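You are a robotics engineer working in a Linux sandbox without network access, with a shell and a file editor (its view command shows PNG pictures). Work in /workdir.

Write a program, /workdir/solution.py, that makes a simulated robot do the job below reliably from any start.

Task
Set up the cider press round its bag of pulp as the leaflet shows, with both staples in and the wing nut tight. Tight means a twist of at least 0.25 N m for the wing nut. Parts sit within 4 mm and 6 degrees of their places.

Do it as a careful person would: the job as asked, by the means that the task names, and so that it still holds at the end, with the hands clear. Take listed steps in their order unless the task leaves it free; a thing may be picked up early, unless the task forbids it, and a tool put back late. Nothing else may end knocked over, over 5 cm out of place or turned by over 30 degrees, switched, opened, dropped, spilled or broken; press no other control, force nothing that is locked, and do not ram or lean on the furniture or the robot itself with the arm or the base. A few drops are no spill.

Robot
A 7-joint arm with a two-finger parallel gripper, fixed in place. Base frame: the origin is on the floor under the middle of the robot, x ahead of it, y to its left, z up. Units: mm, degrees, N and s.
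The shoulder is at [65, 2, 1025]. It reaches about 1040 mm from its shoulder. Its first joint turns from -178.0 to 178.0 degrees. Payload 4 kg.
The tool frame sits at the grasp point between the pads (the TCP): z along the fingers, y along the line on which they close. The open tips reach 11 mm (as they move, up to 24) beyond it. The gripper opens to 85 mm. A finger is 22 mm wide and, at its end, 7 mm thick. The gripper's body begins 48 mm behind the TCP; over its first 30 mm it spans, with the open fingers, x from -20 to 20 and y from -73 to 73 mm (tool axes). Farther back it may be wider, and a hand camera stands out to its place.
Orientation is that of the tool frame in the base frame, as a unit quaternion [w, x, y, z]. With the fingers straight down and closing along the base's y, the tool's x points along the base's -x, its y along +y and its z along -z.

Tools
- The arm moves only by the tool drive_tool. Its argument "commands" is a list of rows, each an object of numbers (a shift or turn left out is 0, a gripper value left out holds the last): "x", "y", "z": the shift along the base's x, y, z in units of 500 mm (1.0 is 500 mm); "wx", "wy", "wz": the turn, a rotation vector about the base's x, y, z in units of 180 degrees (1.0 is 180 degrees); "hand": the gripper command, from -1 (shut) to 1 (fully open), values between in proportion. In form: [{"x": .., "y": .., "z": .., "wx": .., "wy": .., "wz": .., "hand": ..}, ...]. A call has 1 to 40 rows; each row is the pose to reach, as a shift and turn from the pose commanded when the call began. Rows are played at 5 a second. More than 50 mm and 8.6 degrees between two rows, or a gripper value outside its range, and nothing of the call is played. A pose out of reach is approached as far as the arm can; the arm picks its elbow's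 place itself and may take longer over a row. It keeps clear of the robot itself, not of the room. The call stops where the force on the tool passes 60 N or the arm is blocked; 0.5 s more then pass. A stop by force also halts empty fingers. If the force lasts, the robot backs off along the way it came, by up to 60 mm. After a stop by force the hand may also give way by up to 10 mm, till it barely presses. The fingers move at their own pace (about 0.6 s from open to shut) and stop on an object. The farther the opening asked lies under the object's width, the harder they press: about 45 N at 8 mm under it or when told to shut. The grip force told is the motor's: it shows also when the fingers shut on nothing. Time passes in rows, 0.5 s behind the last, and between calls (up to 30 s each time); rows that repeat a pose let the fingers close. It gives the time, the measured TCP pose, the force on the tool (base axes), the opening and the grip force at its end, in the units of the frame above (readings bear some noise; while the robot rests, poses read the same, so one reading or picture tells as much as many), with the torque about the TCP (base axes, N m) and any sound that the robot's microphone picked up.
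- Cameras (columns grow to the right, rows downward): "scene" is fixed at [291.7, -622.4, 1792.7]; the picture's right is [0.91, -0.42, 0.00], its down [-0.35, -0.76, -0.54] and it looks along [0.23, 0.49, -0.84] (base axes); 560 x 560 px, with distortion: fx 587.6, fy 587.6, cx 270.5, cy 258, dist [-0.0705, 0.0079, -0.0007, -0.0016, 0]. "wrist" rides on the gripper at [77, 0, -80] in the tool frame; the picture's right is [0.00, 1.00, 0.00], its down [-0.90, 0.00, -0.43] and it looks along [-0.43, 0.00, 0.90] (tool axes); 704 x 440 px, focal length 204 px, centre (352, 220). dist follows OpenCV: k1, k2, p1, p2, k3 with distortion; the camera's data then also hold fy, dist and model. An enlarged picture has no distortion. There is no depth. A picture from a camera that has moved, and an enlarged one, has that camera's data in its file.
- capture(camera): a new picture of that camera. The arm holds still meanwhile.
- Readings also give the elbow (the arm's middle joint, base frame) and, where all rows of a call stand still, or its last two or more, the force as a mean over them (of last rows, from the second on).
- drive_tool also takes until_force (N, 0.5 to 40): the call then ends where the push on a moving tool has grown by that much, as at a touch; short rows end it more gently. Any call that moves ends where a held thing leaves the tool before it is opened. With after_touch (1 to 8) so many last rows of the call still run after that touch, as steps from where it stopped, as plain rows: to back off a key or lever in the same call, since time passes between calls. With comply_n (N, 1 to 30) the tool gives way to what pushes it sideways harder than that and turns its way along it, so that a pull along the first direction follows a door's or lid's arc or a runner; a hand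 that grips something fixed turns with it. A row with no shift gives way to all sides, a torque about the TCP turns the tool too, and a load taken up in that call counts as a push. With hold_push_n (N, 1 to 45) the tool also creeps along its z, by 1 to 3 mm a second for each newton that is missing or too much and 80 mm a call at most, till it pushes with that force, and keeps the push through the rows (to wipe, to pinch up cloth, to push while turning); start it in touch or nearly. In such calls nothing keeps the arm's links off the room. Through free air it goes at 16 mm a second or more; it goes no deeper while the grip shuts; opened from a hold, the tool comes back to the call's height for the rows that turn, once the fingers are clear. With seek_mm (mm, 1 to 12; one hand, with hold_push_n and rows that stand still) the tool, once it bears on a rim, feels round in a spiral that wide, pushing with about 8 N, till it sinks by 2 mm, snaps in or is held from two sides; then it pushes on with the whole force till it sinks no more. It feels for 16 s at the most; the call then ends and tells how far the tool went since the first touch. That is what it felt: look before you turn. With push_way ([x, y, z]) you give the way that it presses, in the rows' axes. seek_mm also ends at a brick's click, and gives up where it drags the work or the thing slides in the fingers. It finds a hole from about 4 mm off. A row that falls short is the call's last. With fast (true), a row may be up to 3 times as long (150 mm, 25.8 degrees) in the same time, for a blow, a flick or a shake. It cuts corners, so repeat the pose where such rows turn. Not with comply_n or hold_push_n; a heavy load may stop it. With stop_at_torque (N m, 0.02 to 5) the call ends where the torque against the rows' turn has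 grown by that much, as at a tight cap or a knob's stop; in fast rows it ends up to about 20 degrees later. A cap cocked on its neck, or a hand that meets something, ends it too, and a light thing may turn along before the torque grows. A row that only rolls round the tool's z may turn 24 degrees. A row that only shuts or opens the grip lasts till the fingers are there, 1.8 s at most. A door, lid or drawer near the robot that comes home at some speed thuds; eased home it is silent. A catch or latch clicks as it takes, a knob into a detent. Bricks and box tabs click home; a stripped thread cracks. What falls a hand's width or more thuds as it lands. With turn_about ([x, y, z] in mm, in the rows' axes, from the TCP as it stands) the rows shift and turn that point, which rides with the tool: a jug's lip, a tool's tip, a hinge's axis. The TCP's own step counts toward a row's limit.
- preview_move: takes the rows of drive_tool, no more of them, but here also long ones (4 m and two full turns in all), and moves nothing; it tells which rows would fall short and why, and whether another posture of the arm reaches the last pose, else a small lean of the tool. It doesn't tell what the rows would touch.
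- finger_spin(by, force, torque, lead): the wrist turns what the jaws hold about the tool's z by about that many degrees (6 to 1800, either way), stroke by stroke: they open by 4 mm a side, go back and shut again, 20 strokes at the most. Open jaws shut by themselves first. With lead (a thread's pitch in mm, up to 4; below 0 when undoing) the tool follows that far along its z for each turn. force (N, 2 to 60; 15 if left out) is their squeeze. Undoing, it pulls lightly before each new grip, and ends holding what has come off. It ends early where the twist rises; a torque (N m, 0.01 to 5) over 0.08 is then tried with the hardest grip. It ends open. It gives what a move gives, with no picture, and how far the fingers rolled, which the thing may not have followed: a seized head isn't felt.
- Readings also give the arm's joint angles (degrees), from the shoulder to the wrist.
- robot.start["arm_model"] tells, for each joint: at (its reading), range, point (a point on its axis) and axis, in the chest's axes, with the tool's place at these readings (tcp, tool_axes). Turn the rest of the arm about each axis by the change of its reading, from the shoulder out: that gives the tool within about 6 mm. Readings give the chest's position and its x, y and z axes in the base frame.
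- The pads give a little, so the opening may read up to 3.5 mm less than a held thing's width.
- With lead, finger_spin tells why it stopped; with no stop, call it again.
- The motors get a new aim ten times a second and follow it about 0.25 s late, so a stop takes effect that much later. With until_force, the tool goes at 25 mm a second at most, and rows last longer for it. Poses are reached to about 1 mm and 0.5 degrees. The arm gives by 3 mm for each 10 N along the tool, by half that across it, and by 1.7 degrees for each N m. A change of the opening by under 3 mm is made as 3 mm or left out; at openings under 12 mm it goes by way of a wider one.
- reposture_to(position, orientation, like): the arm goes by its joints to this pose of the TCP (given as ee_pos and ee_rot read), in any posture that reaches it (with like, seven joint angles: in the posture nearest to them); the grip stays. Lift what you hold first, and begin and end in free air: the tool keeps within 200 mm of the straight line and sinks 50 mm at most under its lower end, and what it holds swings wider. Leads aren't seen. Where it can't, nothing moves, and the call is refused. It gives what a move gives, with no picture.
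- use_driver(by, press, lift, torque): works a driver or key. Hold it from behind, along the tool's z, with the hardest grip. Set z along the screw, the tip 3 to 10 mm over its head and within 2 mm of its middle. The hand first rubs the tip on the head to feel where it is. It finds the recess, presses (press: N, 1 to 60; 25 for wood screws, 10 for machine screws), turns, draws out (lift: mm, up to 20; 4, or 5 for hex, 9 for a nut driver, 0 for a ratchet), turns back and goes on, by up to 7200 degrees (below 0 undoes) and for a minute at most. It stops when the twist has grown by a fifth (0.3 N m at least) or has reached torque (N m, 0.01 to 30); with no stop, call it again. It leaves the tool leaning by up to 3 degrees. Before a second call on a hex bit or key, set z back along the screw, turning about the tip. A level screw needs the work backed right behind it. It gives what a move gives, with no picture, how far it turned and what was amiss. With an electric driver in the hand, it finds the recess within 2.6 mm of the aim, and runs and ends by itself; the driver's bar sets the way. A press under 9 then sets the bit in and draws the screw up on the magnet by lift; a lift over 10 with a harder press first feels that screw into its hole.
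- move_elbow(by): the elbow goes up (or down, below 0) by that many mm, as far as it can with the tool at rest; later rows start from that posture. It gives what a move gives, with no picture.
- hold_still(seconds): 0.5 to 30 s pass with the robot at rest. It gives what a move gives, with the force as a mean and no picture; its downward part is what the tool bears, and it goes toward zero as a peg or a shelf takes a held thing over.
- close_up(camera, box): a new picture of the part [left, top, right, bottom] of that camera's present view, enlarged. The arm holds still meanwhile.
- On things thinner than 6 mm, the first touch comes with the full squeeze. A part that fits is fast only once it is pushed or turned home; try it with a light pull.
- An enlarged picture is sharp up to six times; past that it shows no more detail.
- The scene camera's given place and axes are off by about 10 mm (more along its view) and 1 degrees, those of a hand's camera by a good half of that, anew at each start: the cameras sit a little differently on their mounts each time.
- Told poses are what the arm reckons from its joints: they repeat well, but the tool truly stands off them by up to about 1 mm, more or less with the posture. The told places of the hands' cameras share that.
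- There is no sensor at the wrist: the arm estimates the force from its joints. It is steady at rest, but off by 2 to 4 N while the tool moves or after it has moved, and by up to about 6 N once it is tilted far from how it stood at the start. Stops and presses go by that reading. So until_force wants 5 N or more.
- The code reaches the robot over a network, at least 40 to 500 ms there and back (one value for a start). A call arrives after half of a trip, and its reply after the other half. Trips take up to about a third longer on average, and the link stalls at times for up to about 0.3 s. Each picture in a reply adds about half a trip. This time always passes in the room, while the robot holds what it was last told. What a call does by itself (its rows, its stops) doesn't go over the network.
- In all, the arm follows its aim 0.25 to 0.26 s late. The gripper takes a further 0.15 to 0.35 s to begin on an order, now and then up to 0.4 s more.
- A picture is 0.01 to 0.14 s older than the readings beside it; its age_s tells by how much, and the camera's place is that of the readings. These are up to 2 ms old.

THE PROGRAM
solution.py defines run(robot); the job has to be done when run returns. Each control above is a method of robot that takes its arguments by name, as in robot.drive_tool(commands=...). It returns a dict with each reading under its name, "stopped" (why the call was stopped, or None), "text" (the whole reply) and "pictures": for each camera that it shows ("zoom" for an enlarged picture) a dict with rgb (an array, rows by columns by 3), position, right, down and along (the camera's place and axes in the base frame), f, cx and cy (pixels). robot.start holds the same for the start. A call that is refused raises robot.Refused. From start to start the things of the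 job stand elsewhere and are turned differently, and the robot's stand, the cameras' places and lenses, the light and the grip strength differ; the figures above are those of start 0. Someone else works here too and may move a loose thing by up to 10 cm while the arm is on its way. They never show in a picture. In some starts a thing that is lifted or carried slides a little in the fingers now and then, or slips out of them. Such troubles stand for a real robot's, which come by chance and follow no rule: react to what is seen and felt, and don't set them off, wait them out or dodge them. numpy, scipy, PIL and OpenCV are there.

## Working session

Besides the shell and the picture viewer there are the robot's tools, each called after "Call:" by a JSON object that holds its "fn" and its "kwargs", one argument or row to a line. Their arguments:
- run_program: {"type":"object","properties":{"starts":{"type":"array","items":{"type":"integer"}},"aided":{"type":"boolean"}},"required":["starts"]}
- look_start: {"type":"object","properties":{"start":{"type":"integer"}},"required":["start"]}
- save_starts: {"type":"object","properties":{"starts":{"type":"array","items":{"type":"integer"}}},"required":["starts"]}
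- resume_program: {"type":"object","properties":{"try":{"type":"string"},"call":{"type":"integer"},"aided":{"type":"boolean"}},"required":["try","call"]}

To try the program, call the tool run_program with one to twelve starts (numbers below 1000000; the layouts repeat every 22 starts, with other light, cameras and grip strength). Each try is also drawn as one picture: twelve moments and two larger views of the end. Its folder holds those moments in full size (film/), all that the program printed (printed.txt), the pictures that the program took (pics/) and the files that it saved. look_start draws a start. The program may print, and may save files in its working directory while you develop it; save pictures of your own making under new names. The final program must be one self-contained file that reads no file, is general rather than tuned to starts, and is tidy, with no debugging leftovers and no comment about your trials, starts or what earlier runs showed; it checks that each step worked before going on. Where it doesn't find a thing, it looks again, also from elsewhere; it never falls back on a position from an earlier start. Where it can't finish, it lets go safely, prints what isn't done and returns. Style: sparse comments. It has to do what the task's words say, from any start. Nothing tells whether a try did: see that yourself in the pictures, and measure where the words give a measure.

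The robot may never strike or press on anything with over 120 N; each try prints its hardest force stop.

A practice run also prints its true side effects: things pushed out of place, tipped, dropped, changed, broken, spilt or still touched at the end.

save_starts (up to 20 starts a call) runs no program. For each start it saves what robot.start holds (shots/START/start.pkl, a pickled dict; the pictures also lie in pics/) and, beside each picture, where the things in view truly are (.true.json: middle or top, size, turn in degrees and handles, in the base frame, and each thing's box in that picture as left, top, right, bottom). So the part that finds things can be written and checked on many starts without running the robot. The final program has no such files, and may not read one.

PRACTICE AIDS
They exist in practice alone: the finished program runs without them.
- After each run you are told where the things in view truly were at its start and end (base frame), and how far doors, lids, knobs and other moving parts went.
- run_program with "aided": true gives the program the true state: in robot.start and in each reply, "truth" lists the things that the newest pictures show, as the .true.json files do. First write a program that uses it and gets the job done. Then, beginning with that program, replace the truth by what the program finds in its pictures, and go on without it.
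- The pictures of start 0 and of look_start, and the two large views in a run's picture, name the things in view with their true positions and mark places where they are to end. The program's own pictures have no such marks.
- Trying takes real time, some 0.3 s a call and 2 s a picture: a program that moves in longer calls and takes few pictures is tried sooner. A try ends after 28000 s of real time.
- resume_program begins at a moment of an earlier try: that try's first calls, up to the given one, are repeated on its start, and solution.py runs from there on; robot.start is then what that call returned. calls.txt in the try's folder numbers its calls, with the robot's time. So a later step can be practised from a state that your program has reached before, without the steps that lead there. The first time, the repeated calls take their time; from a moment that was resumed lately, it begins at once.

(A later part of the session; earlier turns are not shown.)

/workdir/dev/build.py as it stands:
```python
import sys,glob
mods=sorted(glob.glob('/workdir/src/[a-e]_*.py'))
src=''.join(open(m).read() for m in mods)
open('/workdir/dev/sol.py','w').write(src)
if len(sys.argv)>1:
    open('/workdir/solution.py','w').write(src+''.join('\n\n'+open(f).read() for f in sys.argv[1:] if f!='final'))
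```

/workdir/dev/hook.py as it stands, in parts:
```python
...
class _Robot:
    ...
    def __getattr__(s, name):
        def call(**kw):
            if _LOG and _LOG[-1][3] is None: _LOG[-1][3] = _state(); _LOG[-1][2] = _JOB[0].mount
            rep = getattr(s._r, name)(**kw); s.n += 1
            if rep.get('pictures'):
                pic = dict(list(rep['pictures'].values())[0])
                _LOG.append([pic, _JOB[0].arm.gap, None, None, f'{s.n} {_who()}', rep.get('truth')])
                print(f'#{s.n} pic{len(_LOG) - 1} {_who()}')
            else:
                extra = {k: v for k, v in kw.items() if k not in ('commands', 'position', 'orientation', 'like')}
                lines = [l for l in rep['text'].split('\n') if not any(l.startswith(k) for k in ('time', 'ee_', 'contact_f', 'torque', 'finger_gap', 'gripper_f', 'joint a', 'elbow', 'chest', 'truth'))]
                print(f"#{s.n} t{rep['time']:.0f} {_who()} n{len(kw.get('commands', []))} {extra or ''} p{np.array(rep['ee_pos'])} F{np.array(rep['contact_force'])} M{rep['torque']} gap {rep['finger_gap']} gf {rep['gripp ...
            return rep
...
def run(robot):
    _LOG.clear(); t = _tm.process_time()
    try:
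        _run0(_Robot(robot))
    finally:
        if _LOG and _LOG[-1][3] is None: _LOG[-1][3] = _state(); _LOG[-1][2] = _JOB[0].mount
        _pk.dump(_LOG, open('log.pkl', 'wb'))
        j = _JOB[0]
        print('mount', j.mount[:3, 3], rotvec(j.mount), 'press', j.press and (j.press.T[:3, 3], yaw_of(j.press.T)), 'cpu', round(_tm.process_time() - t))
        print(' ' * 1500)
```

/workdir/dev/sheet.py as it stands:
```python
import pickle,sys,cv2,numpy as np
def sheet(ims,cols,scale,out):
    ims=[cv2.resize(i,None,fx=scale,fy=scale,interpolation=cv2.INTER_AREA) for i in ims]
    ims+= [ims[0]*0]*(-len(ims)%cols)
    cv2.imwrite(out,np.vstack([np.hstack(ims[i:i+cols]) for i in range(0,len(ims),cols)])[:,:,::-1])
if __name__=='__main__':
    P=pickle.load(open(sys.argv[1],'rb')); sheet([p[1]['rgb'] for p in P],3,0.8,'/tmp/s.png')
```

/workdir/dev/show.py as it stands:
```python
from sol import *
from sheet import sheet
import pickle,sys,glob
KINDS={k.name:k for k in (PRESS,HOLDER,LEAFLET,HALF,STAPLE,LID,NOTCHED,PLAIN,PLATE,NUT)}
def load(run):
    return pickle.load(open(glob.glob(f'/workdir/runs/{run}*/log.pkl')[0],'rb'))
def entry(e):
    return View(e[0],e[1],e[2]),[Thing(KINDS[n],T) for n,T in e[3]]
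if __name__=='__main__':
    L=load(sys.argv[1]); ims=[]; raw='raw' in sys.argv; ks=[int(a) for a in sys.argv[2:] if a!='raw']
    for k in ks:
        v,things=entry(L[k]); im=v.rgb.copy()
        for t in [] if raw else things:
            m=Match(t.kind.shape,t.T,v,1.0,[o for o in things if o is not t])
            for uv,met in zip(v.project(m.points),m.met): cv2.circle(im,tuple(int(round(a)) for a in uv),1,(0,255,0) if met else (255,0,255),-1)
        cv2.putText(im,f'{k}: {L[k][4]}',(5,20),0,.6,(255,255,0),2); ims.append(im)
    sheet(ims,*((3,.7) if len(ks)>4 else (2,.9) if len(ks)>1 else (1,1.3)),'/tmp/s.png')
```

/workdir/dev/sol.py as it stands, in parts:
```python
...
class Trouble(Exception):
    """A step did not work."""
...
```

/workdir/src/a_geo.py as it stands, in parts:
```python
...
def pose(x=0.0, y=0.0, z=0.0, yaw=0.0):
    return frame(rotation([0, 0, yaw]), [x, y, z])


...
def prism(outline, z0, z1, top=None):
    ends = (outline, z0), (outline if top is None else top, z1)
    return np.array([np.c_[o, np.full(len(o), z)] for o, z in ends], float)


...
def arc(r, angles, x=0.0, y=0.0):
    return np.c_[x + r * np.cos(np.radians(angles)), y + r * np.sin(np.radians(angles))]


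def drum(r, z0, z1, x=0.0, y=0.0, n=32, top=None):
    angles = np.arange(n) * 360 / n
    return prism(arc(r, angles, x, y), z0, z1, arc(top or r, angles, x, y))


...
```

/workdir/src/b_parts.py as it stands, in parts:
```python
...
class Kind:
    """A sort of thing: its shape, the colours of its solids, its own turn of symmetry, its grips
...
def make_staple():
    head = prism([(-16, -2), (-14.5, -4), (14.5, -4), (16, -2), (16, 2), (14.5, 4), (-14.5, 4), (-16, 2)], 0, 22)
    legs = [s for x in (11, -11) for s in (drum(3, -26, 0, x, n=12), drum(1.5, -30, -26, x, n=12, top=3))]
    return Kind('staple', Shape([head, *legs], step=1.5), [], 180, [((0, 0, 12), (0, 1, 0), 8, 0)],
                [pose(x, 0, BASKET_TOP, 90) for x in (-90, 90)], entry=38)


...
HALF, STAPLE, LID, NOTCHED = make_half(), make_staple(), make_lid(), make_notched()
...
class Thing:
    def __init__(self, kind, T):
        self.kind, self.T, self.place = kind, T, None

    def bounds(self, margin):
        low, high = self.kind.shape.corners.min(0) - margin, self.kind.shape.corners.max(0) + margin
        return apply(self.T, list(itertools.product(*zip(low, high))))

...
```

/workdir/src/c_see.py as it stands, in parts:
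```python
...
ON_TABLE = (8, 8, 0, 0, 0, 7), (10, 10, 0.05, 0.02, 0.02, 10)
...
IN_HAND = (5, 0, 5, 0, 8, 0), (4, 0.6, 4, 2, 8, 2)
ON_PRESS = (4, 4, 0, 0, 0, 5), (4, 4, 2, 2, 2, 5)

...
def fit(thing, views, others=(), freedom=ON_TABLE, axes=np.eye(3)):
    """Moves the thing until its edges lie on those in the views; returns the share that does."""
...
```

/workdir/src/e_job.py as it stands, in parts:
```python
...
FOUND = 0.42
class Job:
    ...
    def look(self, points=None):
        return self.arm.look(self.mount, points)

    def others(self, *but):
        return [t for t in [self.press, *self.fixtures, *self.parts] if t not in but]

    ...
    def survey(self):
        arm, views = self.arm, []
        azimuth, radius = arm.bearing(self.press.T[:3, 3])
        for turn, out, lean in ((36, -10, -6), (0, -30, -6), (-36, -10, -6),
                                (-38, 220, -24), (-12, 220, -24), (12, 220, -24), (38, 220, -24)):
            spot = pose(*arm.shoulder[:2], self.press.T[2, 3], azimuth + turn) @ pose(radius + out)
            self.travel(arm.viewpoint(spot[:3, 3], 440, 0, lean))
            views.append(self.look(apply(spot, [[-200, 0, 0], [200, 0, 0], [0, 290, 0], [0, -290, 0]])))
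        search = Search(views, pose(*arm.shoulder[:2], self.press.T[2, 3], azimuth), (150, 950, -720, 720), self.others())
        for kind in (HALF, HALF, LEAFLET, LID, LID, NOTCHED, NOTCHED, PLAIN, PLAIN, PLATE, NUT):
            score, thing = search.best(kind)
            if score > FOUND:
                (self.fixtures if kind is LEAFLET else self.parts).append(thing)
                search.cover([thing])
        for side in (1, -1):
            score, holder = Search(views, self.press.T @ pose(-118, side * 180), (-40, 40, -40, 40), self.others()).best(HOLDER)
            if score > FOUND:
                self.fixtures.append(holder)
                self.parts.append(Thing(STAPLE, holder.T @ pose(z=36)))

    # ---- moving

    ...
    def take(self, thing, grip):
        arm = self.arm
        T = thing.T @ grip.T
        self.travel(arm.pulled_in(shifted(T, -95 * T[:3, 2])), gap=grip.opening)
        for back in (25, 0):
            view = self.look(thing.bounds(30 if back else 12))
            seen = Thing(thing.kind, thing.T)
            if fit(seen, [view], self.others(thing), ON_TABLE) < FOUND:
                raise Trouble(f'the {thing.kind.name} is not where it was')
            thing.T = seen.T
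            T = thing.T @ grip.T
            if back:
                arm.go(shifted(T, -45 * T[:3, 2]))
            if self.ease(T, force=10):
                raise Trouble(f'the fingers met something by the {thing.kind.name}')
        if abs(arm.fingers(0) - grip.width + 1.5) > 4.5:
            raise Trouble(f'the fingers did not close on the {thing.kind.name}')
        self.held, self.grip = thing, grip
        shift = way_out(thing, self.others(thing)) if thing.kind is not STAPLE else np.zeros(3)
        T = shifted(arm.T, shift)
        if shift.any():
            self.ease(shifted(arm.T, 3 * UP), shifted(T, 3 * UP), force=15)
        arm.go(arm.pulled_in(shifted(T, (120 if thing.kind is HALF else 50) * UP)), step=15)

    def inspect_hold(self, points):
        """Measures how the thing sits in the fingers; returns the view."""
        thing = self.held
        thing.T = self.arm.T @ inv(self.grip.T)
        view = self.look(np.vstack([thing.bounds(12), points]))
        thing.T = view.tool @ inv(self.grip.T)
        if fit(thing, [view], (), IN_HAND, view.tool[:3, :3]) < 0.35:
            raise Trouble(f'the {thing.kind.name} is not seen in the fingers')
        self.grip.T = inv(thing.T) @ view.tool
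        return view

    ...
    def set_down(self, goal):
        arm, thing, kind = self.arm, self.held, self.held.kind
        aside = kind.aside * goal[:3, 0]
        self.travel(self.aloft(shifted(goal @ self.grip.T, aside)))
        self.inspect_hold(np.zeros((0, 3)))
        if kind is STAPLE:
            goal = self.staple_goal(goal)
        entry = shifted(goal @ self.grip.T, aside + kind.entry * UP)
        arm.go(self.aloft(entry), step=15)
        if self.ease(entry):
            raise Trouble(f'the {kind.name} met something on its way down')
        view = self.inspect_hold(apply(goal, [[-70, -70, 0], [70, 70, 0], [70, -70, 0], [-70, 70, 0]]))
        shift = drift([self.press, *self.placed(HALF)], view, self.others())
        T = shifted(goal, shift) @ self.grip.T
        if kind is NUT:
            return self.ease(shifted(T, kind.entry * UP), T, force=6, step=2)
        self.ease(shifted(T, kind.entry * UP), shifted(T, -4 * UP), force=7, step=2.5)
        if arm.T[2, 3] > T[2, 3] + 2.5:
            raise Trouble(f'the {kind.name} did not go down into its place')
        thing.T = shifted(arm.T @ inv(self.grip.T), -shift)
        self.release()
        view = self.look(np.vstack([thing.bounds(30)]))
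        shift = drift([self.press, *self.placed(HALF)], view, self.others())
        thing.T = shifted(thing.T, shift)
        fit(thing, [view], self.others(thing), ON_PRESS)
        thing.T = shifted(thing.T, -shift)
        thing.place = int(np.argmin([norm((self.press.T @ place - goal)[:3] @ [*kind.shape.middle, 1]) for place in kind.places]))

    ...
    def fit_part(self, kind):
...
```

Call:
{"fn": "run_program", "kwargs": {
  "starts": [1],
  "aided": true
}}

```text
start 1: the program ran to its end; ended at 240 s after 93 calls; force stops 0; side effects: cp staple0 is still touched; picture: runs/010_start1/film.png
truly, at the start (base frame, mm): basket half middle [627.0, -72.0, 791.0], turned 83.0 degrees; locking staple middle [397.0, -130.0, 772.0], turned -90.0 degrees; half lid middle [413.0, -253.0, 757.0], turned 170.0 degrees; notched block middle [528.0, 492.0, 753.0], turned -14.0 degrees; plain block middle [628.0, 320.0, 752.0], turned 155.0 degrees; basket half middle [582.0, 192.0, 791.0], turned 66.0 degrees; locking staple middle [397.0, 230.0, 772.0], turned -90.0 degrees; half lid middle [671.0, -410.0, 757.0], turned 0.0 degrees; notched block middle [343.0, 170.0, 753.0], turned 92.0 degrees; plain block middle [581.0, 410.0, 752.0], turned -158.0 degrees; pressure plate middle [728.0, -225.0, 751.0], turned 143.0 degrees; wing nut middle [465.0, -429.0, 758.0], turned -163.0 degrees
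truly, at the end (base frame, mm): basket half middle [515.0, 90.0, 823.0], turned 90.0 degrees; locking staple middle [603.0, 54.0, 901.0], turned 90.0 degrees; half lid middle [413.0, -253.0, 757.0], turned 170.0 degrees; notched block middle [528.0, 492.0, 753.0], turned -14.0 degrees; plain block middle [628.0, 320.0, 752.0], turned 155.0 degrees; basket half middle [515.0, 10.0, 823.0], turned -90.0 degrees; locking staple middle [425.0, 51.0, 870.0], turned -89.0 degrees; half lid middle [671.0, -410.0, 757.0], turned 0.0 degrees; notched block middle [343.0, 170.0, 753.0], turned 92.0 degrees; plain block middle [581.0, 410.0, 752.0], turned -158.0 degrees; pressure plate middle [728.0, -225.0, 751.0], turned 143.0 degrees; wing nut middle [465.0, -429.0, 758.0], turned -163.0 degrees; leaflet middle [837.0, 269.0, 873.0], turned -100.0 degrees
72  13  72  75] STOP=None joints allow a turn about the tool's z of: [300.0, -120.0]
#92 pic30 fit_part/set_down/inspect_hold
   fit staple 0.83 moved [0.1 0.1 0.4] [-0.4  0.7 -0.7] at [604.8  50.9 907.3] yaw -88.4 tilt 0.8
   drift [-0.1  0.   0.4]
#93 t239 fit_part/set_down/ease n21 {'until_force': 7} p[603.3  58.1 933.7] F[-0.5  3.2 -0.5] M[-0.39, 0.04, 0.08] gap 8.0 gf 39.7 q[  0  39 -16  73  14  71  73] STOP=stopped in row 10: the force on the tool changed by as much as was asked; the commanded pose now lies on the row's line, as far along as the tool got joints allow a turn about the tool's z of: [290.0, -130.0] stopped in row 10: the force on the tool changed by as much as was asked; the commanded pose now lies on the row's line, as far along as the tool got
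!! TROUBLE the staple did not go down into its place
Not done: the staple did not go down into its place
mount [-4.3 -3.8  4.4] [ 0.7 -0.1  0.3] press (array([514.3,  50.8, 740.3]), np.float64(-0.04528886860678303)) cpu 17
```

```bash
cd /workdir; python3 - <<'E'
s=open('dev/hook.py').read()
s=s.replace('''STOP={rep['stopped']} {' '.join(lines)[:400]}")''','''{(rep['stopped'] or '')[:110]} {' '.join(lines)[:300]}")''').replace("'chest', 'truth'","'chest', 'truth', 'joints allow', 'stopped in'").replace("print(' ' * 1500)","print('.' * 1)")
open('dev/hook.py','w').write(s)
E
sed -e 's/ joints allow.*//' -e 's/STOP=None//' -e 's/fit_part.//' runs/010_start1/printed.txt | cut -c1-230 | sed -n '1,200p' | grep -v survey/
```

```text
#1 t9 find_press n0  p[ 559.   -30.1 1119.7] F[-1.   2.   1.1] M[-0.23, -0.06, 0.02] gap 85.1 gf 0.0 q[-2 15  2 78  0 73  0]  
#2 pic0 find_press
   search press 0.42 (array([508. ,  48.5, 857. ]), np.float64(-124.5))
#3 t14 find_press/calibrate n18  p[ 527.8  -78.8 1034.9] F[-0.4  1.4 -0.1] M[-0.1, -0.02, 0.06] gap 85.1 gf 0.2 q[-33  31 -21  72  -8  86 122] 
#4 pic1 find_press/calibrate
   search press 0.68 (array([519. ,  44.6, 854. ]), np.float64(0.2))
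#5 pic2 find_press/calibrate
#6 t23 find_press/calibrate n30  p[ 500.7  175.3 1034.5] F[-0.4  0.1  0.3] M[0.12, -0.14, -0.03] gap 85.1 gf 0.1 q[  49   31   28   73    5   86 -118] 
#7 pic3 find_press/calibrate
   search press 0.76 (array([508.8,  57.9, 853.6]), np.float64(0.3))
#8 t28 find_press/calibrate n17  p[ 464.5   42.2 1065.7] F[-1.4  1.2 -1. ] M[-0.16, -0.18, 0.0] gap 85.1 gf 0.1 q[12 13  9 88 -2 79  3] 
#9 pic4 find_press/calibrate
   search press 0.77 (array([508. ,  45.8, 856.3]), np.float64(0.3))
#11 pic5 survey
#13 pic6 survey
#15 pic7 survey
#17 pic8 survey
#19 pic9 survey
#21 pic10 survey
#23 pic11 survey
   search basket half 0.71 (array([581.6, 193.9, 791.3]), np.float64(66.1))
   search basket half 0.69 (array([626.5, -69.9, 791.3]), np.float64(82.7))
   search leaflet 0.69 (array([820.1, 283.9, 872.5]), np.float64(-10.4))
   search half lid 0.84 (array([ 411.9, -251.9,  757.3]), np.float64(170.2))
   search half lid 0.81 (array([ 670.7, -409.1,  757.3]), np.float64(0.2))
   search notched block 0.86 (array([527.2, 492.8, 753.3]), np.float64(165.6))
   search notched block 0.71 (array([342.7, 171. , 753.3]), np.float64(91.7))
   search plain block 0.72 (array([580. , 411.3, 752.3]), np.float64(21.8))
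   search plain block 0.75 (array([627.5, 320. , 752.3]), np.float64(154.7))
   search pressure plate 0.72 (array([ 726.9, -224.5,  751.3]), np.float64(6.5))
   search wing nut 0.68 (array([ 464. , -427.6,  758.3]), np.float64(16.7))
   search staple holder 0.75 (array([396.3, 231. , 758.6]), np.float64(90.1))
   search staple holder 0.63 (array([ 396.2, -128.9,  758.5]), np.float64(88.5))
   plan basket half [581.6 193.9 791.3] cost 1.78 (array([ 74.7,  -0. , 116.3]), 29, array([ 22.7, 580. , 856.6,  -0. ,   0. , -46.6]), array([ 15.4, 471.8, 888.6,   0. ,   0.1, -15.5])) 0.2s
   plan basket half [626.5 -69.9 791.3] cost 1.78 (array([ 74.7,   0. , 116.3]), 29, array([ -3.7, 572. , 856.6,   0. ,   0. ,  -3.6]), array([ 15.4, 471.8, 888.6,   0. ,   0.1, -15.5])) 0.1s
#24 t70 take/travel n20  p[631.1 -38.2 950.9] F[ 0.1  0.6 -0.6] M[-0.14, -0.06, 0.12] gap 29.4 gf 0.2 q[ 2 40 12 66 -9 74  3] 
#25 pic12 take
   fit basket half 0.77 moved [ 0.   0.1 -0. ] [-0.   0.   0.1] at [626.5 -69.9 791.3] yaw 82.8 tilt 0.0
#26 t72 take n5  p[630.1 -38.2 901.8] F[-0.6  0.8  0.7] M[-0.03, -0.1, 0.18] gap 29.4 gf 0.0 q[ 2 42 12 72 -9 67  3] 
#27 t76 take/ease n13 {'until_force': 10} p[630.3 -38.1 856.8] F[-0.7  0.1  0.4] M[0.08, -0.12, 0.14] gap 29.4 gf 0.0 q[ 2 45 12 74 -9 61  3] 
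#28 pic13 take
   fit basket half 0.80 moved [ 0.2 -0.   0. ] [-0.   0.  -0.1] at [626.7 -69.9 791.3] yaw 82.8 tilt 0.0
#29 t78 take/ease n2 {'until_force': 10} p[630.4 -38.1 857. ] F[-0.7  0.1  0.1] M[0.07, -0.12, 0.14] gap 29.4 gf 0.0 q[ 2 45 12 74 -9 61  3] 
#30 t80 take n4  p[630.2 -38.2 855.5] F[-2.4  1.6  0.6] M[-0.12, -0.29, 0.02] gap 9.0 gf 39.7 q[ 2 45 12 75 -9 60  4]  mean force: [-1.73, 1.48, 0.47]
#31 t83 take n12  p[630.6 -38.3 976.5] F[ 0.5  0.7 -2.5] M[0.08, 0.2, -0.14] gap 9.0 gf 40.1 q[ 2 39 12 64 -8 78  2] 
#32 t87 set_down/travel n16  p[ 514.5  127.7 1104.3] F[-0.3  1.  -1.6] M[0.08, -0.12, -0.08] gap 9.0 gf 39.8 q[ 22  22  11  68  -4  91 -13]  mean force: [-0.44, 0.99, -1.96]
#33 pic14 set_down/inspect_hold
   fit basket half 0.80 moved [ 0.5 -0.  -1.2] [-0.2 -0.3  0. ] at [ 514.5   95.5 1040.5] yaw 89.4 tilt 0.9
#34 t89 set_down n2  p[ 513.3  127.2 1103.7] F[-1.1  1.2 -2.8] M[0.04, -0.2, -0.12] gap 9.0 gf 39.8 q[ 22  21  10  69  -4  89 -12] 
#35 t97 set_down/ease n40 {'until_force': 8} p[514.1 127.2 911.9] F[-0.6  0.7 -2.4] M[0.06, -0.08, 0.11] gap 9.0 gf 40.2 q[ 21  29   9  94  -5  57 -11] 
#36 t99 set_down/ease n4 {'until_force': 8} p[514.1 127.4 902.4] F[ 0.1  0.5 -2.6] M[0.06, 0.05, 0.03] gap 9.0 gf 39.5 q[ 21  30   8  95  -5  56 -11] 
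#37 pic15 set_down/inspect_hold
   fit basket half 0.70 moved [ 0.1 -0.2  0.4] [ 0.6  0.2 -0. ] at [515.1  96.3 837.9] yaw 89.9 tilt 0.7
   drift [0.  0.  0.2]
#38 t103 set_down/ease n15 {'until_force': 7} p[514.1 124.6 887.8] F[ 0.6  1.3 -1.4] M[0.0, 0.15, 0.04] gap 9.0 gf 39.5 q[ 21  31   8  95  -5  54 -11] STOP=stopped in row 14: the force on the tool changed by as much as was asked; 
#39 t105 set_down/release n4  p[513.8 124.4 887.6] F[ 0.5  0.9 -1. ] M[-0.03, 0.09, 0.04] gap 18.2 gf 0.0 q[ 21  31   8  96  -5  54 -11]  mean force: [0.53, 0.98, -1.06]
#40 t108 set_down/release n7  p[513.7 123.8 913.1] F[-1.7 -0.4 -1.2] M[0.18, -0.11, -0.27] gap 18.2 gf 0.0 q[ 21  29   9  94  -5  58 -11] 
#41 t109 set_down/release n5  p[513.6 124.4 972.9] F[-1.   1.5 -1.3] M[-0.13, -0.1, -0.18] gap 18.2 gf 0.0 q[ 21  26   9  88  -4  67 -12] 
#42 pic16 set_down
   drift [-0.2  0.  -0.1]
   fit basket half 0.61 moved [-0.5  0.1  0.2] [ 0.2 -0.2 -0.1] at [514.2  92.8 823.5] yaw 89.8 tilt 0.3
   plan basket half [581.6 193.9 791.3] cost 1.95 (array([ 74.7,  -0. , 116.3]), 29, array([ 22.7, 580. , 856.6,  -0. ,   0. , 133.4]), array([ -3. , 455.3, 888.6,  -0. ,   0.1,   3. ])) 0.1s
#43 t117 take/travel n29  p[594.1 222.4 950.9] F[-1.1  1.3  0.3] M[-0.13, -0.06, 0.07] gap 29.4 gf 0.1 q[ 10  43 -26  64  18  76 122] 
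#44 pic17 take
   fit basket half 0.78 moved [ 0.3 -0.1 -0. ] [-0.  0. -0.] at [582.  193.8 791.3] yaw 66.1 tilt 0.0
#45 t119 take n5  p[595.7 223.9 901.2] F[-1.1 -0.2  1.7] M[0.1, -0.17, 0.07] gap 29.4 gf 0.1 q[ 11  46 -24  68  18  69 121] 
#46 t122 take/ease n12 {'until_force': 10} p[594.7 222.5 857.3] F[-1.   0.5  1.7] M[-0.01, -0.11, 0.07] gap 29.4 gf 0.0 q[ 11  48 -23  72  20  63 120] 
#47 pic18 take
   fit basket half 0.76 moved [ 0.6 -0.  -0. ] [-0.  0. -0.] at [582.6 193.7 791.3] yaw 66.0 tilt 0.0
#48 t124 take/ease n2 {'until_force': 10} p[595.6 223.  856.4] F[-1.2  1.5  0.6] M[-0.19, -0.16, 0.05] gap 29.4 gf 0.0 q[ 11  49 -23  72  20  63 120] 
#49 t126 take n4  p[595.7 223.1 856.8] F[ 0.1  1.8 -0.6] M[-0.02, -0.11, -0.07] gap 9.0 gf 39.9 q[ 11  49 -23  71  20  64 120]  mean force: [-0.46, 1.3, -0.01]
#50 t129 take n12  p[596.2 222.9 975.8] F[ 0.3  1.5 -1.8] M[-0.02, 0.09, -0.15] gap 9.0 gf 39.6 q[ 11  43 -26  60  17  81 123] 
#51 t136 set_down/travel n31  p[ 514.1  -28.  1105.8] F[ 0.4  0.8 -3.3] M[0.04, 0.25, -0.09] gap 9.0 gf 39.6 q[ 0 20  6 72 -2 89  6]  mean force: [0.38, 0.94, -3.32]
#52 pic19 set_down/inspect_hold
   fit basket half 0.77 moved [-0.4  0.2  0. ] [ 0.  -0.3 -0. ] at [ 513.4    5.3 1040.1] yaw -89.7 tilt 0.6
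#53 t138 set_down n2  p[ 514.4  -27.5 1104.1] F[ 0.3  0.3 -2.8] M[0.05, 0.19, 0.03] gap 9.0 gf 40.0 q[ 0 19  6 72 -2 89  5] 
#54 t147 set_down/ease n40 {'until_force': 8} p[514.6 -27.9 913.1] F[-0.1  1.4 -1.9] M[-0.18, -0.01, 0.13] gap 9.0 gf 40.0 q[ 0 27  5 97 -2 56  6] 
#55 t148 set_down/ease n4 {'until_force': 8} p[514.8 -28.1 904. ] F[-2.7  1.  -2.7] M[-0.17, -0.36, 0.05] gap 9.0 gf 39.4 q[ 0 28  5 98 -2 54  6] 
#56 pic20 set_down/inspect_hold
   fit basket half 0.62 moved [0.2 0.2 0.4] [-0.6  0.4  0.1] at [515.2   4.9 838. ] yaw -90.3 tilt 1.0
   drift [ 0.1  0.2 -0.2]
#57 t153 set_down/ease n15 {'until_force': 7} p[514.2 -24.7 889. ] F[-1.   1.5 -2.1] M[-0.19, -0.18, -0.01] gap 9.0 gf 40.0 q[-1 30  4 98 -3 53  6] STOP=stopped in row 15: the force on the tool changed by as much as was asked; the
#58 t155 set_down/release n4  p[514.3 -24.7 889. ] F[-0.3  1.6  0. ] M[-0.15, -0.08, -0.01] gap 18.2 gf 0.1 q[-1 30  4 98 -3 53  6]  mean force: [-0.54, 1.58, -0.19]
#59 t157 set_down/release n7  p[514.4 -24.7 913.8] F[-0.4  0.4 -1.2] M[0.02, -0.04, -0.3] gap 18.2 gf 0.1 q[-1 28  4 96 -3 57  6] 
#60 t159 set_down/release n5  p[515.  -24.8 973.4] F[ 0.6  0.3 -2.1] M[0.0, 0.18, -0.19] gap 18.2 gf 0.1 q[ 0 24  5 90 -3 66  6] 
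#61 pic21 set_down
   drift [ 0.1  0.2 -0.1]
   fit basket half 0.64 moved [ 0.6 -0.1 -0.2] [-0.3 -0.2  0.1] at [514.6   9.  823.4] yaw -90.1 tilt 0.5
   plan staple [396.4 231.  772.6] cost 1.15 (array([-0. ,  0. , 29.3]), 26, array([ 34.5, 408.2, 805.9,   0. ,   0. ,  55.6]), array([  7.9, 368.3, 903.8,   0. ,  -0. ,  82. ])) 0.2s
   plan staple [ 396.2 -128.9  772.5] cost 1.16 (array([-0. ,  0. , 29.3]), 26, array([-21. , 360.2, 805.8,  -0. ,   0. , -70.5]), array([  7.9, 368.3, 903.8,   0. ,   0.2,  82. ])) 0.2s
#62 t165 take/travel n21  p[395.9 229.8 901.2] F[-1.9  0.5 -1.2] M[0.03, -0.23, 0.01] gap 26.2 gf 0.0 q[ 20  25 -20 106  10  51  46] 
#63 pic22 take
   fit staple 0.61 moved [6.5 5.9 0. ] [ 0.  -0.  -2.3] at [402.9 236.9 772.6] yaw 87.8 tilt 0.1
#64 t167 take n5  p[402.2 236.5 850.5] F[-0.7  0.5 -0.5] M[0.06, -0.13, 0.14] gap 26.2 gf 0.1 q[ 22  31 -18 108  13  43  42] 
#65 t170 take/ease n12 {'until_force': 10} p[403.5 235.4 805.5] F[-0.5  0.  -0.5] M[0.15, -0.11, 0.08] gap 26.2 gf 0.1 q[ 23  36 -16 110  15  36  40] 
#66 pic23 take
   fit staple 0.73 moved [-6.  -7.8 -0. ] [0.  0.  1.4] at [396.9 229.1 772.6] yaw 89.2 tilt 0.1
#67 t173 take/ease n5 {'until_force': 10} p[396.5 228.9 805.8] F[-0.3  0.6 -1.6] M[0.08, 0.1, -0.05] gap 26.2 gf 0.0 q[ 23  35 -15 112  16  35  40] 
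#68 t175 take n4  p[396.4 229.1 805.7] F[-1.   0.8 -1.9] M[0.06, 0.03, -0.02] gap 8.0 gf 39.9 q[ 23  35 -16 112  16  35  40]  mean force: [-0.87, 0.78, -1.85]
#69 t177 take n7  p[396.5 228.5 856. ] F[-0.8  1.1 -0.5] M[-0.03, -0.07, -0.22] gap 8.0 gf 39.9 q[ 21  29 -18 110  13  43  43] 
#70 t181 set_down/travel n16  p[ 424.4   49.7 1047.9] F[-0.2  1.3 -1.4] M[-0.17, 0.11, -0.13] gap 8.0 gf 39.2 q[ -4  10 -14  96   2  75  80] 
#71 pic24 set_down/inspect_hold
   fit staple 0.81 moved [-1.8  0.2  4.5] [-0.  -0.7 -0.1] at [ 424.3   48.7 1010. ] yaw 90.0 tilt 0.8
#72 t183 set_down n2  p[ 424.3   52.  1051.6] F[-0.5  0.9 -1. ] M[-0.04, -0.12, -0.18] gap 8.0 gf 39.8 q[ -5   9 -14  96   2  75  81] 
#73 t189 set_down/ease n25 {'until_force': 8} p[423.7  51.5 946.2] F[-0.2  0.7 -2.2] M[0.05, -0.03, 0.04] gap 8.0 gf 40.1 q[ -4  16 -14 109   4  56  79] 
#74 pic25 set_down/inspect_hold
   fit staple 0.86 moved [ 2.2 -0.2 -5.3] [-0.   3.3 -0.2] at [423.6  53.1 913.7] yaw 91.1 tilt 3.2
   drift [-0.  -0.2 -0.3]
#75 t195 set_down/ease n25 {'until_force': 7} p[424.5  50.8 904.3] F[-0.8  1.4 -0.5] M[-0.22, -0.15, 0.17] gap 8.0 gf 39.9 q[ -1  20 -13 113   9  49  73] STOP=stopped in row 23: the force on the tool changed by as much as was aske
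#76 t197 set_down/release n4  p[424.6  50.8 904.3] F[-0.6  1.4 -0.8] M[-0.23, -0.16, 0.19] gap 14.7 gf 0.1 q[ -1  20 -13 113   9  49  73]  mean force: [-0.69, 1.56, -0.75]
#77 t199 set_down/release n7  p[424.3  50.9 929.4] F[-0.7  0.7 -0.1] M[-0.1, -0.19, -0.17] gap 14.7 gf 0.0 q[ -1  17 -14 110   8  53  74] 
#78 t201 set_down/release n5  p[424.3  50.9 989.8] F[-0.3  1.3 -0.1] M[-0.06, -0.16, -0.28] gap 14.7 gf 0.1 q[ -2  12 -14 104   6  64  76] 
#79 pic26 set_down
   drift [-0.  -0.5 -0.3]
   fit staple 0.75 moved [ 0.4 -0.3 -3.4] [2.  0.1 0.5] at [425.1  50.2 868.3] yaw 91.6 tilt 2.3
   plan staple [ 396.2 -128.9  772.5] cost 1.30 (array([-0. ,  0. , 29.3]), 26, array([-21. , 360.2, 805.8,  -0. ,   0. , -70.5]), array([  5.3, 547.2, 903.4,   0. ,   0.2,  84.6])) 0.1s
#80 t209 take/travel n33  p[ 395.9 -129.8  900.2] F[-0.6  0.7 -0.6] M[-0.02, -0.06, 0.08] gap 25.9 gf 0.0 q[ -8  18  17 115  -8  48 -62] 
#81 pic27 take
   fit staple 0.57 moved [ 1.2 -1.9 -0. ] [ 0.  -0.  -1.5] at [ 397.4 -130.8  772.5] yaw 86.9 tilt 0.1
#82 t211 take n5  p[ 397.  -131.4  850.8] F[ 0.4 -0.2  0.1] M[0.15, 0.06, 0.05] gap 25.9 gf 0.0 q[ -9  24  16 119 -10  38 -61] 
#83 t215 take/ease n13 {'until_force': 10} p[ 397.5 -131.9  806.2] F[-0.9  0.7  0.1] M[-0.01, -0.1, 0.11] gap 25.9 gf 0.0 q[-12  30  13 122 -14  30 -57] 
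#84 pic28 take
   fit staple 0.76 moved [-0.7 -0.3 -0. ] [-0.   0.   2.7] at [ 396.7 -131.1  772.5] yaw 89.6 tilt 0.1
#85 t216 take/ease n2 {'until_force': 10} p[ 396.9 -131.9  804.9] F[-1.6  0.7  0. ] M[-0.01, -0.21, 0.02] gap 25.9 gf 0.1 q[-12  30  13 121 -13  30 -56] 
#86 t218 take n4  p[ 396.9 -131.8  805.2] F[-1.5  0.6  0.2] M[0.0, -0.2, 0.02] gap 8.0 gf 39.5 q[-12  30  13 121 -13  30 -56]  mean force: [-1.47, 0.68, 0.18]
#87 t220 take n7  p[ 396.6 -131.7  854.9] F[-0.7  0.5 -0.2] M[-0.09, -0.04, -0.16] gap 8.0 gf 39.6 q[ -9  24  16 119 -10  39 -59] 
#88 t228 set_down/travel n35  p[ 604.8   49.9 1047.8] F[-0.3  0.2 -1.6] M[-0.05, -0.08, -0.14] gap 8.0 gf 39.7 q[ -3  35 -18  59  10  88  79] 
#89 pic29 set_down/inspect_hold
   fit staple 0.86 moved [-6.1  0.2  4.9] [-0.   2.8 -0.3] at [ 605.    44.4 1010. ] yaw -89.6 tilt 2.8
#90 t230 set_down n2  p[ 603.8   57.8 1052.4] F[ 0.2  1.2 -1.4] M[-0.13, 0.11, -0.18] gap 8.0 gf 39.7 q[ -1  35 -17  58  12  88  77] 
#91 t236 set_down/ease n25 {'until_force': 8} p[604.5  57.6 944.9] F[ 1.1  2.1 -0.2] M[-0.16, 0.09, 0.06] gap 8.0 gf 40.0 q[ -1  38 -16  72  13  72  75] 
#92 pic30 set_down/inspect_hold
   fit staple 0.83 moved [0.1 0.1 0.4] [-0.4  0.7 -0.7] at [604.8  50.9 907.3] yaw -88.4 tilt 0.8
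   drift [-0.1  0.   0.4]
#93 t239 set_down/ease n21 {'until_force': 7} p[603.3  58.1 933.7] F[-0.5  3.2 -0.5] M[-0.39, 0.04, 0.08] gap 8.0 gf 39.7 q[  0  39 -16  73  14  71  73] STOP=stopped in row 10: the force on the tool changed by as much as was asked
!! TROUBLE the staple did not go down into its place
Not done: the staple did not go down into its place
mount [-4.3 -3.8  4.4] [ 0.7 -0.1  0.3] press (array([514.3,  50.8, 740.3]), np.float64(-0.04528886860678303)) cpu 17
                                                                                                                                                                                                                                      
```

```bash
cd /workdir/dev; python3 show.py 010 22 23 24 25 26 27 28 29 30; cp /tmp/s.png /tmp/s1.png; python3 show.py 010 23 25 26 30 raw
```

```text
(no output)
```

View /tmp/s1.png

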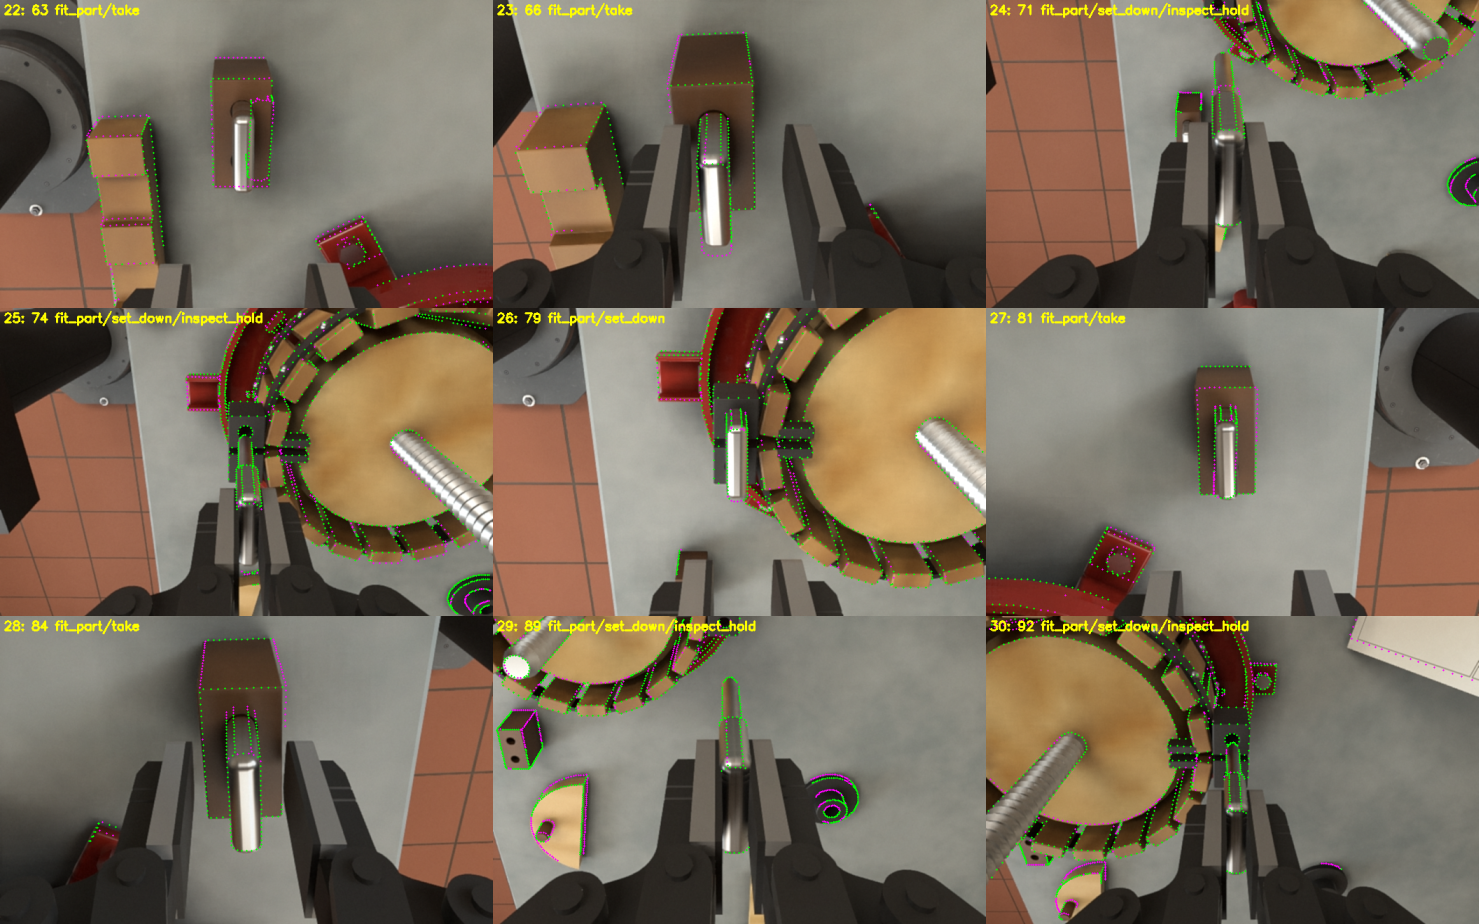

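View /tmp/s.png

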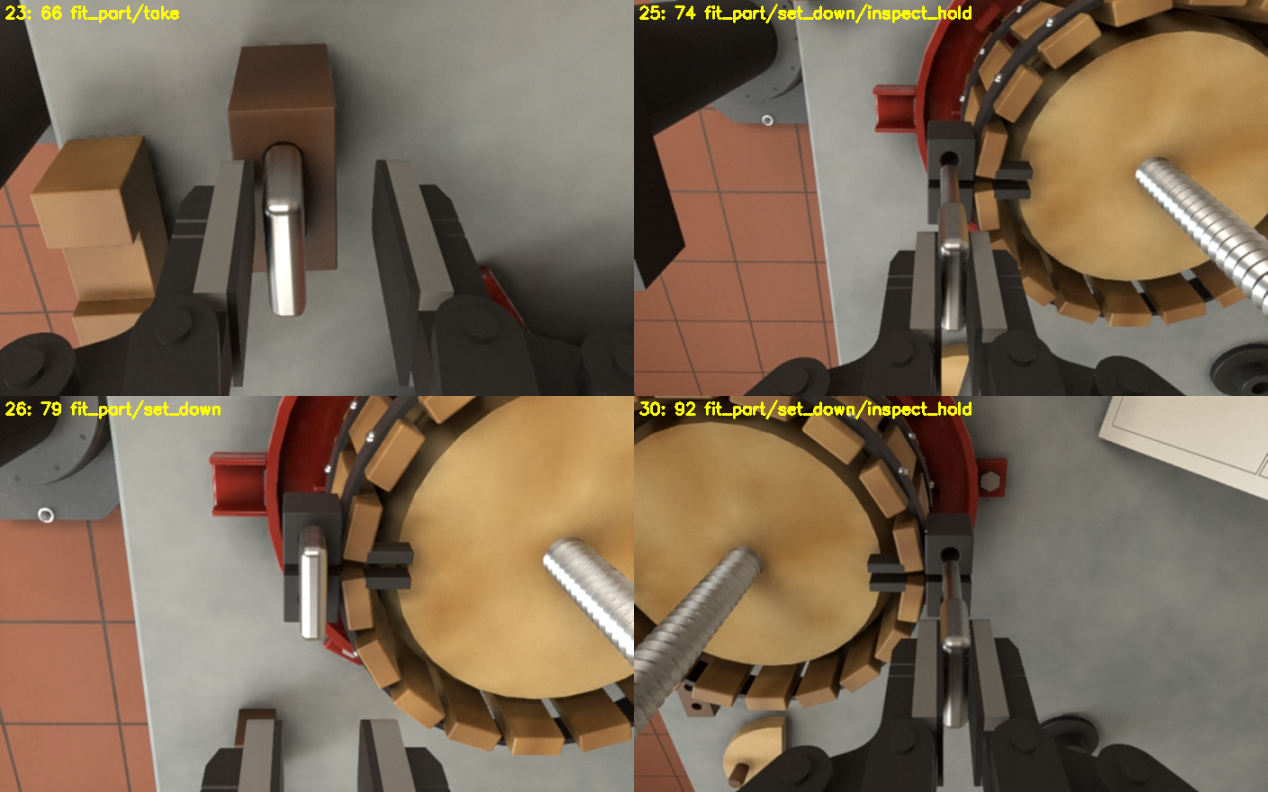

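```bash
cd /workdir/dev; python3 - <<'E'
from show import *
L=load('010')
a=cv2.imread('../runs/007_start7/staple_170_-30.png')[:,:,::-1]; b=cv2.imread('../runs/007_start7/staple_170_-135.png')[:,:,::-1]
c=cv2.resize(L[29][0]['rgb'][60:360,230:470],None,fx=440/300,fy=440/300,interpolation=cv2.INTER_CUBIC)
d=cv2.resize(L[24][0]['rgb'][60:360,230:470],None,fx=440/300,fy=440/300,interpolation=cv2.INTER_CUBIC)
cv2.imwrite('/tmp/s.png',np.hstack([a[:,150:550],b[:,150:550],c,d])[:,:,::-1])
E
```

```text
(no output)
```

View /tmp/s.png

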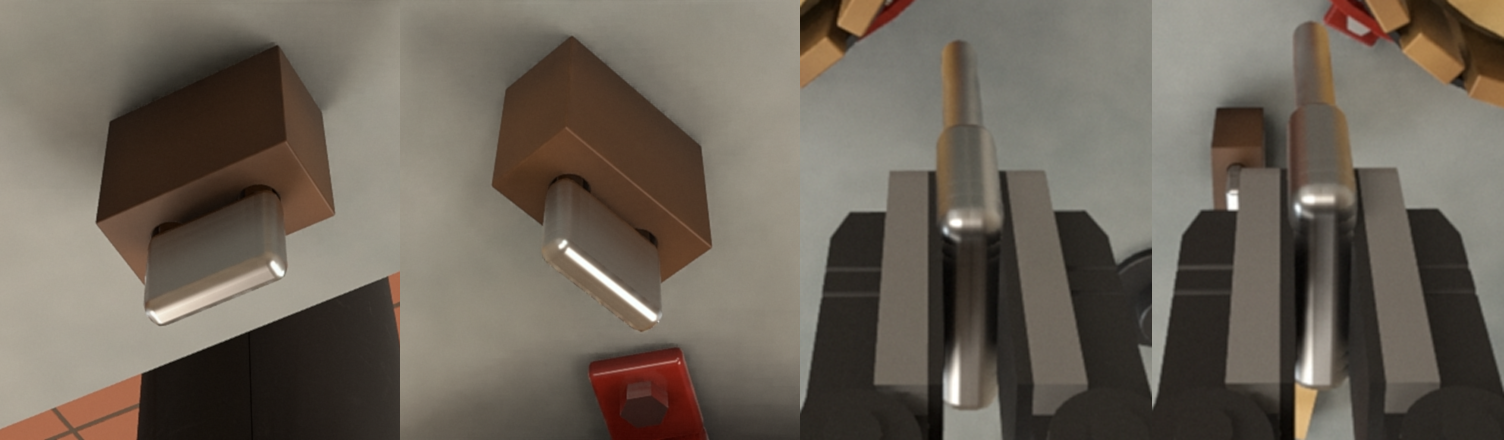

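```bash
cd /workdir; python3 - <<'E'
s=open('src/b_parts.py').read()
old=s[s.index("    head = prism([(-16"):s.index("    return Kind('staple'")]
s=s.replace(old,'''    corners = (13, 19, 0), (-13, 19, 90), (-13, 3, 180), (13, 3, 270)
    head = prism(np.vstack([arc(3, a + np.arange(0, 91, 30), x, z) for x, z, a in corners]), -4, 4)[:, :, [0, 2, 1]]
    legs = [drum(3, -29.6, 0.5, x, n=12) for x in (11, -11)]
''')
s=s.replace("self.kind, self.T, self.place = kind, T, None","self.kind, self.T = kind, T\n        self.place = self.holder = None")
open('src/b_parts.py','w').write(s)
s=open('src/c_see.py').read()
s=s.replace("ON_PRESS =","END_ON = (0, 0, 4, 0, 0, 0), (0.15, 0.4, 3, 0.5, 0.3, 0.5)\nON_PRESS =")
open('src/c_see.py','w').write(s)
s=open('src/e_job.py').read()
s=s.replace('''holder.T @ pose(z=36)))
''','''holder.T @ pose(z=36)))
                self.parts[-1].holder = holder
''')
s=s.replace('''            view = self.look(thing.bounds(30 if back else 12))
            seen = Thing(thing.kind, thing.T)
            if fit(seen, [view], self.others(thing), ON_TABLE) < FOUND:
                raise Trouble(f'the {thing.kind.name} is not where it was')
            thing.T = seen.T
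''','''            mark = thing.holder or thing
            view = self.look(mark.bounds(30 if back else 15))
            seen = Thing(mark.kind, mark.T)
            if fit(seen, [view], self.others(mark), ON_TABLE) < FOUND:
                raise Trouble(f'the {thing.kind.name} is not where it was')
            thing.T, mark.T = seen.T @ inv(mark.T) @ thing.T, seen.T
''')
s=s.replace("(), IN_HAND, view.tool","(), END_ON if thing.kind is STAPLE else IN_HAND, view.tool")
s=s.replace("T[2, 3] + 2.5:","T[2, 3] + (8 if kind is STAPLE else 2.5):")
s=s.replace("self.others(thing), ON_PRESS)","self.others(thing), END_ON if kind is STAPLE else ON_PRESS)")
open('src/e_job.py','w').write(s)
E
cd dev; python3 build.py hook.py
cat > v.sh <<'E'
#!/bin/bash
# v.sh RUN FROM [TO]: short view of a run's prints
f=$(ls -d /workdir/runs/$1*|head -1)/printed.txt
awk -v a=${2:-0} -v b=${3:-99999} '/^#/{n=substr($1,2)+0} n>=a&&n<=b' $f | sed -e 's/fit_part.//' -e 's/np.float64//g' -e 's/array//g' -e "s/until_force/uf/" -e 's/ mean force.*//' -e 's/stopped in row/STOP/' -e 's/the force on the tool changed.*/touch/' -e 's/  */ /g' -e 's/\[ /[/g' | cut -c1-${W:-210}
E
chmod +x v.sh
```

```text
(no output)
```

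Call:
{"fn": "run_program", "kwargs": {
  "starts": [1],
  "aided": true
}}

```text
start 1: the program ran to its end; ended at 77 s after 28 calls; force stops 0; side effects: none; picture: runs/011_start1/film.png
truly, at the start (base frame, mm): basket half middle [627.0, -72.0, 791.0], turned 83.0 degrees; locking staple middle [397.0, -130.0, 772.0], turned -90.0 degrees; half lid middle [413.0, -253.0, 757.0], turned 170.0 degrees; notched block middle [528.0, 492.0, 753.0], turned -14.0 degrees; plain block middle [628.0, 320.0, 752.0], turned 155.0 degrees; basket half middle [582.0, 192.0, 791.0], turned 66.0 degrees; locking staple middle [397.0, 230.0, 772.0], turned -90.0 degrees; half lid middle [671.0, -410.0, 757.0], turned 0.0 degrees; notched block middle [343.0, 170.0, 753.0], turned 92.0 degrees; plain block middle [581.0, 410.0, 752.0], turned -158.0 degrees; pressure plate middle [728.0, -225.0, 751.0], turned 143.0 degrees; wing nut middle [465.0, -429.0, 758.0], turned -163.0 degrees
truly, at the end (base frame, mm): basket half middle [555.0, -129.0, 791.0], turned 82.0 degrees; locking staple middle [397.0, -130.0, 772.0], turned -90.0 degrees; half lid middle [413.0, -253.0, 757.0], turned 170.0 degrees; notched block middle [528.0, 492.0, 753.0], turned -14.0 degrees; plain block middle [628.0, 320.0, 752.0], turned 155.0 degrees; basket half middle [582.0, 192.0, 791.0], turned 66.0 degrees; locking staple middle [397.0, 230.0, 772.0], turned -90.0 degrees; half lid middle [671.0, -410.0, 757.0], turned 0.0 degrees; notched block middle [343.0, 170.0, 753.0], turned 92.0 degrees; plain block middle [581.0, 410.0, 752.0], turned -158.0 degrees; pressure plate middle [728.0, -225.0, 751.0], turned 143.0 degrees; wing nut middle [465.0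, -429.0, 758.0], turned -163.0 degrees; leaflet middle [837.0, 269.0, 873.0], turned -100.0 degrees
ce: [-3.84, 2.72, -0.96]
#21 pic10 survey
#22 t53 survey/travel n11  p[ 418.3  349.6 1053.2] F[-0.4  1.5  0.1] M[-0.01, -0.07, -0.1] gap 85.1 gf 0.0 q[38 11 -7 98  2 47 -1]  mean force: [-0.56, 1.9, -0.05]
#23 pic11 survey
   search basket half 0.70 (array([581.6, 193.9, 791.5]), np.float64(66.1))
   search basket half 0.69 (array([626.4, -69.8, 791.4]), np.float64(82.7))
   search leaflet 0.72 (array([818.5, 275.6, 872.7]), np.float64(-10.4))
   search half lid 0.83 (array([ 411.9, -251.5,  757.4]), np.float64(170.2))
   search half lid 0.76 (array([ 670.7, -409.2,  757.4]), np.float64(-0.0))
   search notched block 0.88 (array([527.1, 492.8, 753.4]), np.float64(165.6))
   search notched block 0.76 (array([342.8, 170.7, 753.4]), np.float64(91.7))
   search plain block 0.69 (array([580. , 411.3, 752.4]), np.float64(21.8))
   search plain block 0.77 (array([627.3, 320.1, 752.4]), np.float64(154.7))
   search pressure plate 0.73 (array([ 726.8, -224.4,  751.4]), np.float64(6.8))
   search wing nut 0.66 (array([ 463.8, -427.4,  758.4]), np.float64(16.7))
   search staple holder 0.75 (array([396.4, 231.1, 758.8]), np.float64(89.7))
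   search staple holder 0.65 (array([ 396.2, -128.8,  758.6]), np.float64(88.7))
   plan basket half [581.6 193.9 791.5] cost 1.78 (array([ 74.7,  -0. , 116.3]), 29, array([ 22.7, 579.9, 856.8,  -0. ,  -0. , -46.6]), array([ 15.4, 471.8, 888.8,   0.1,   0.1, -15.5])) 0.2s
   plan basket half [626.4 -69.8 791.4] cost 1.78 (array([ 74.7,   0. , 116.3]), 29, array([ -3.7, 571.9, 856.8,  -0. ,  -0. ,  -3.6]), array([ 15.4, 471.8, 888.8,   0.1,   0.1, -15.5])) 0.1s
#24 t71 fit_part/take/travel n20  p[630.5 -37.4 951.7] F[-2.5  1.2 -1.6] M[-0.11, -0.37, 0.1] gap 29.4 gf 0.2 q[ 3 40 13 67 -8 74  2]  
#25 pic12 fit_part/take
   fit basket half 0.78 moved [ 0.2 -0.1 -0. ] [-0.  -0.   0.1] at [626.6 -69.9 791.4] yaw 82.8 tilt 0.0
#26 t73 fit_part/take n5  p[630.3 -38.4 901.3] F[ 0.  -0.9  0.2] M[0.25, 0.01, 0.15] gap 29.4 gf 0.0 q[ 2 42 12 72 -9 67  3]  
#27 t77 fit_part/take/ease n12 {'until_force': 10} p[630.8 -38.1 857.3] F[-0.1  0.4  0.5] M[-0.03, -0.02, -0.04] gap 29.4 gf 0.0 q[ 2 45 12 75 -9 61  3]  
#28 pic13 fit_part/take
   fit basket half 0.08 moved [-2.7 -8.   0. ] [-0.   0.  -2.5] at [623.9 -77.9 791.4] yaw 80.4 tilt 0.0
!! TROUBLE the basket half is not where it was
Not done: the basket half is not where it was
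mount [-4.3 -3.8  4.2] [ 0.7 -0.1  0.3] press (array([514.3,  50.8, 740.4]), np.float64(-0.03865699981656265)) cpu 15
.
```

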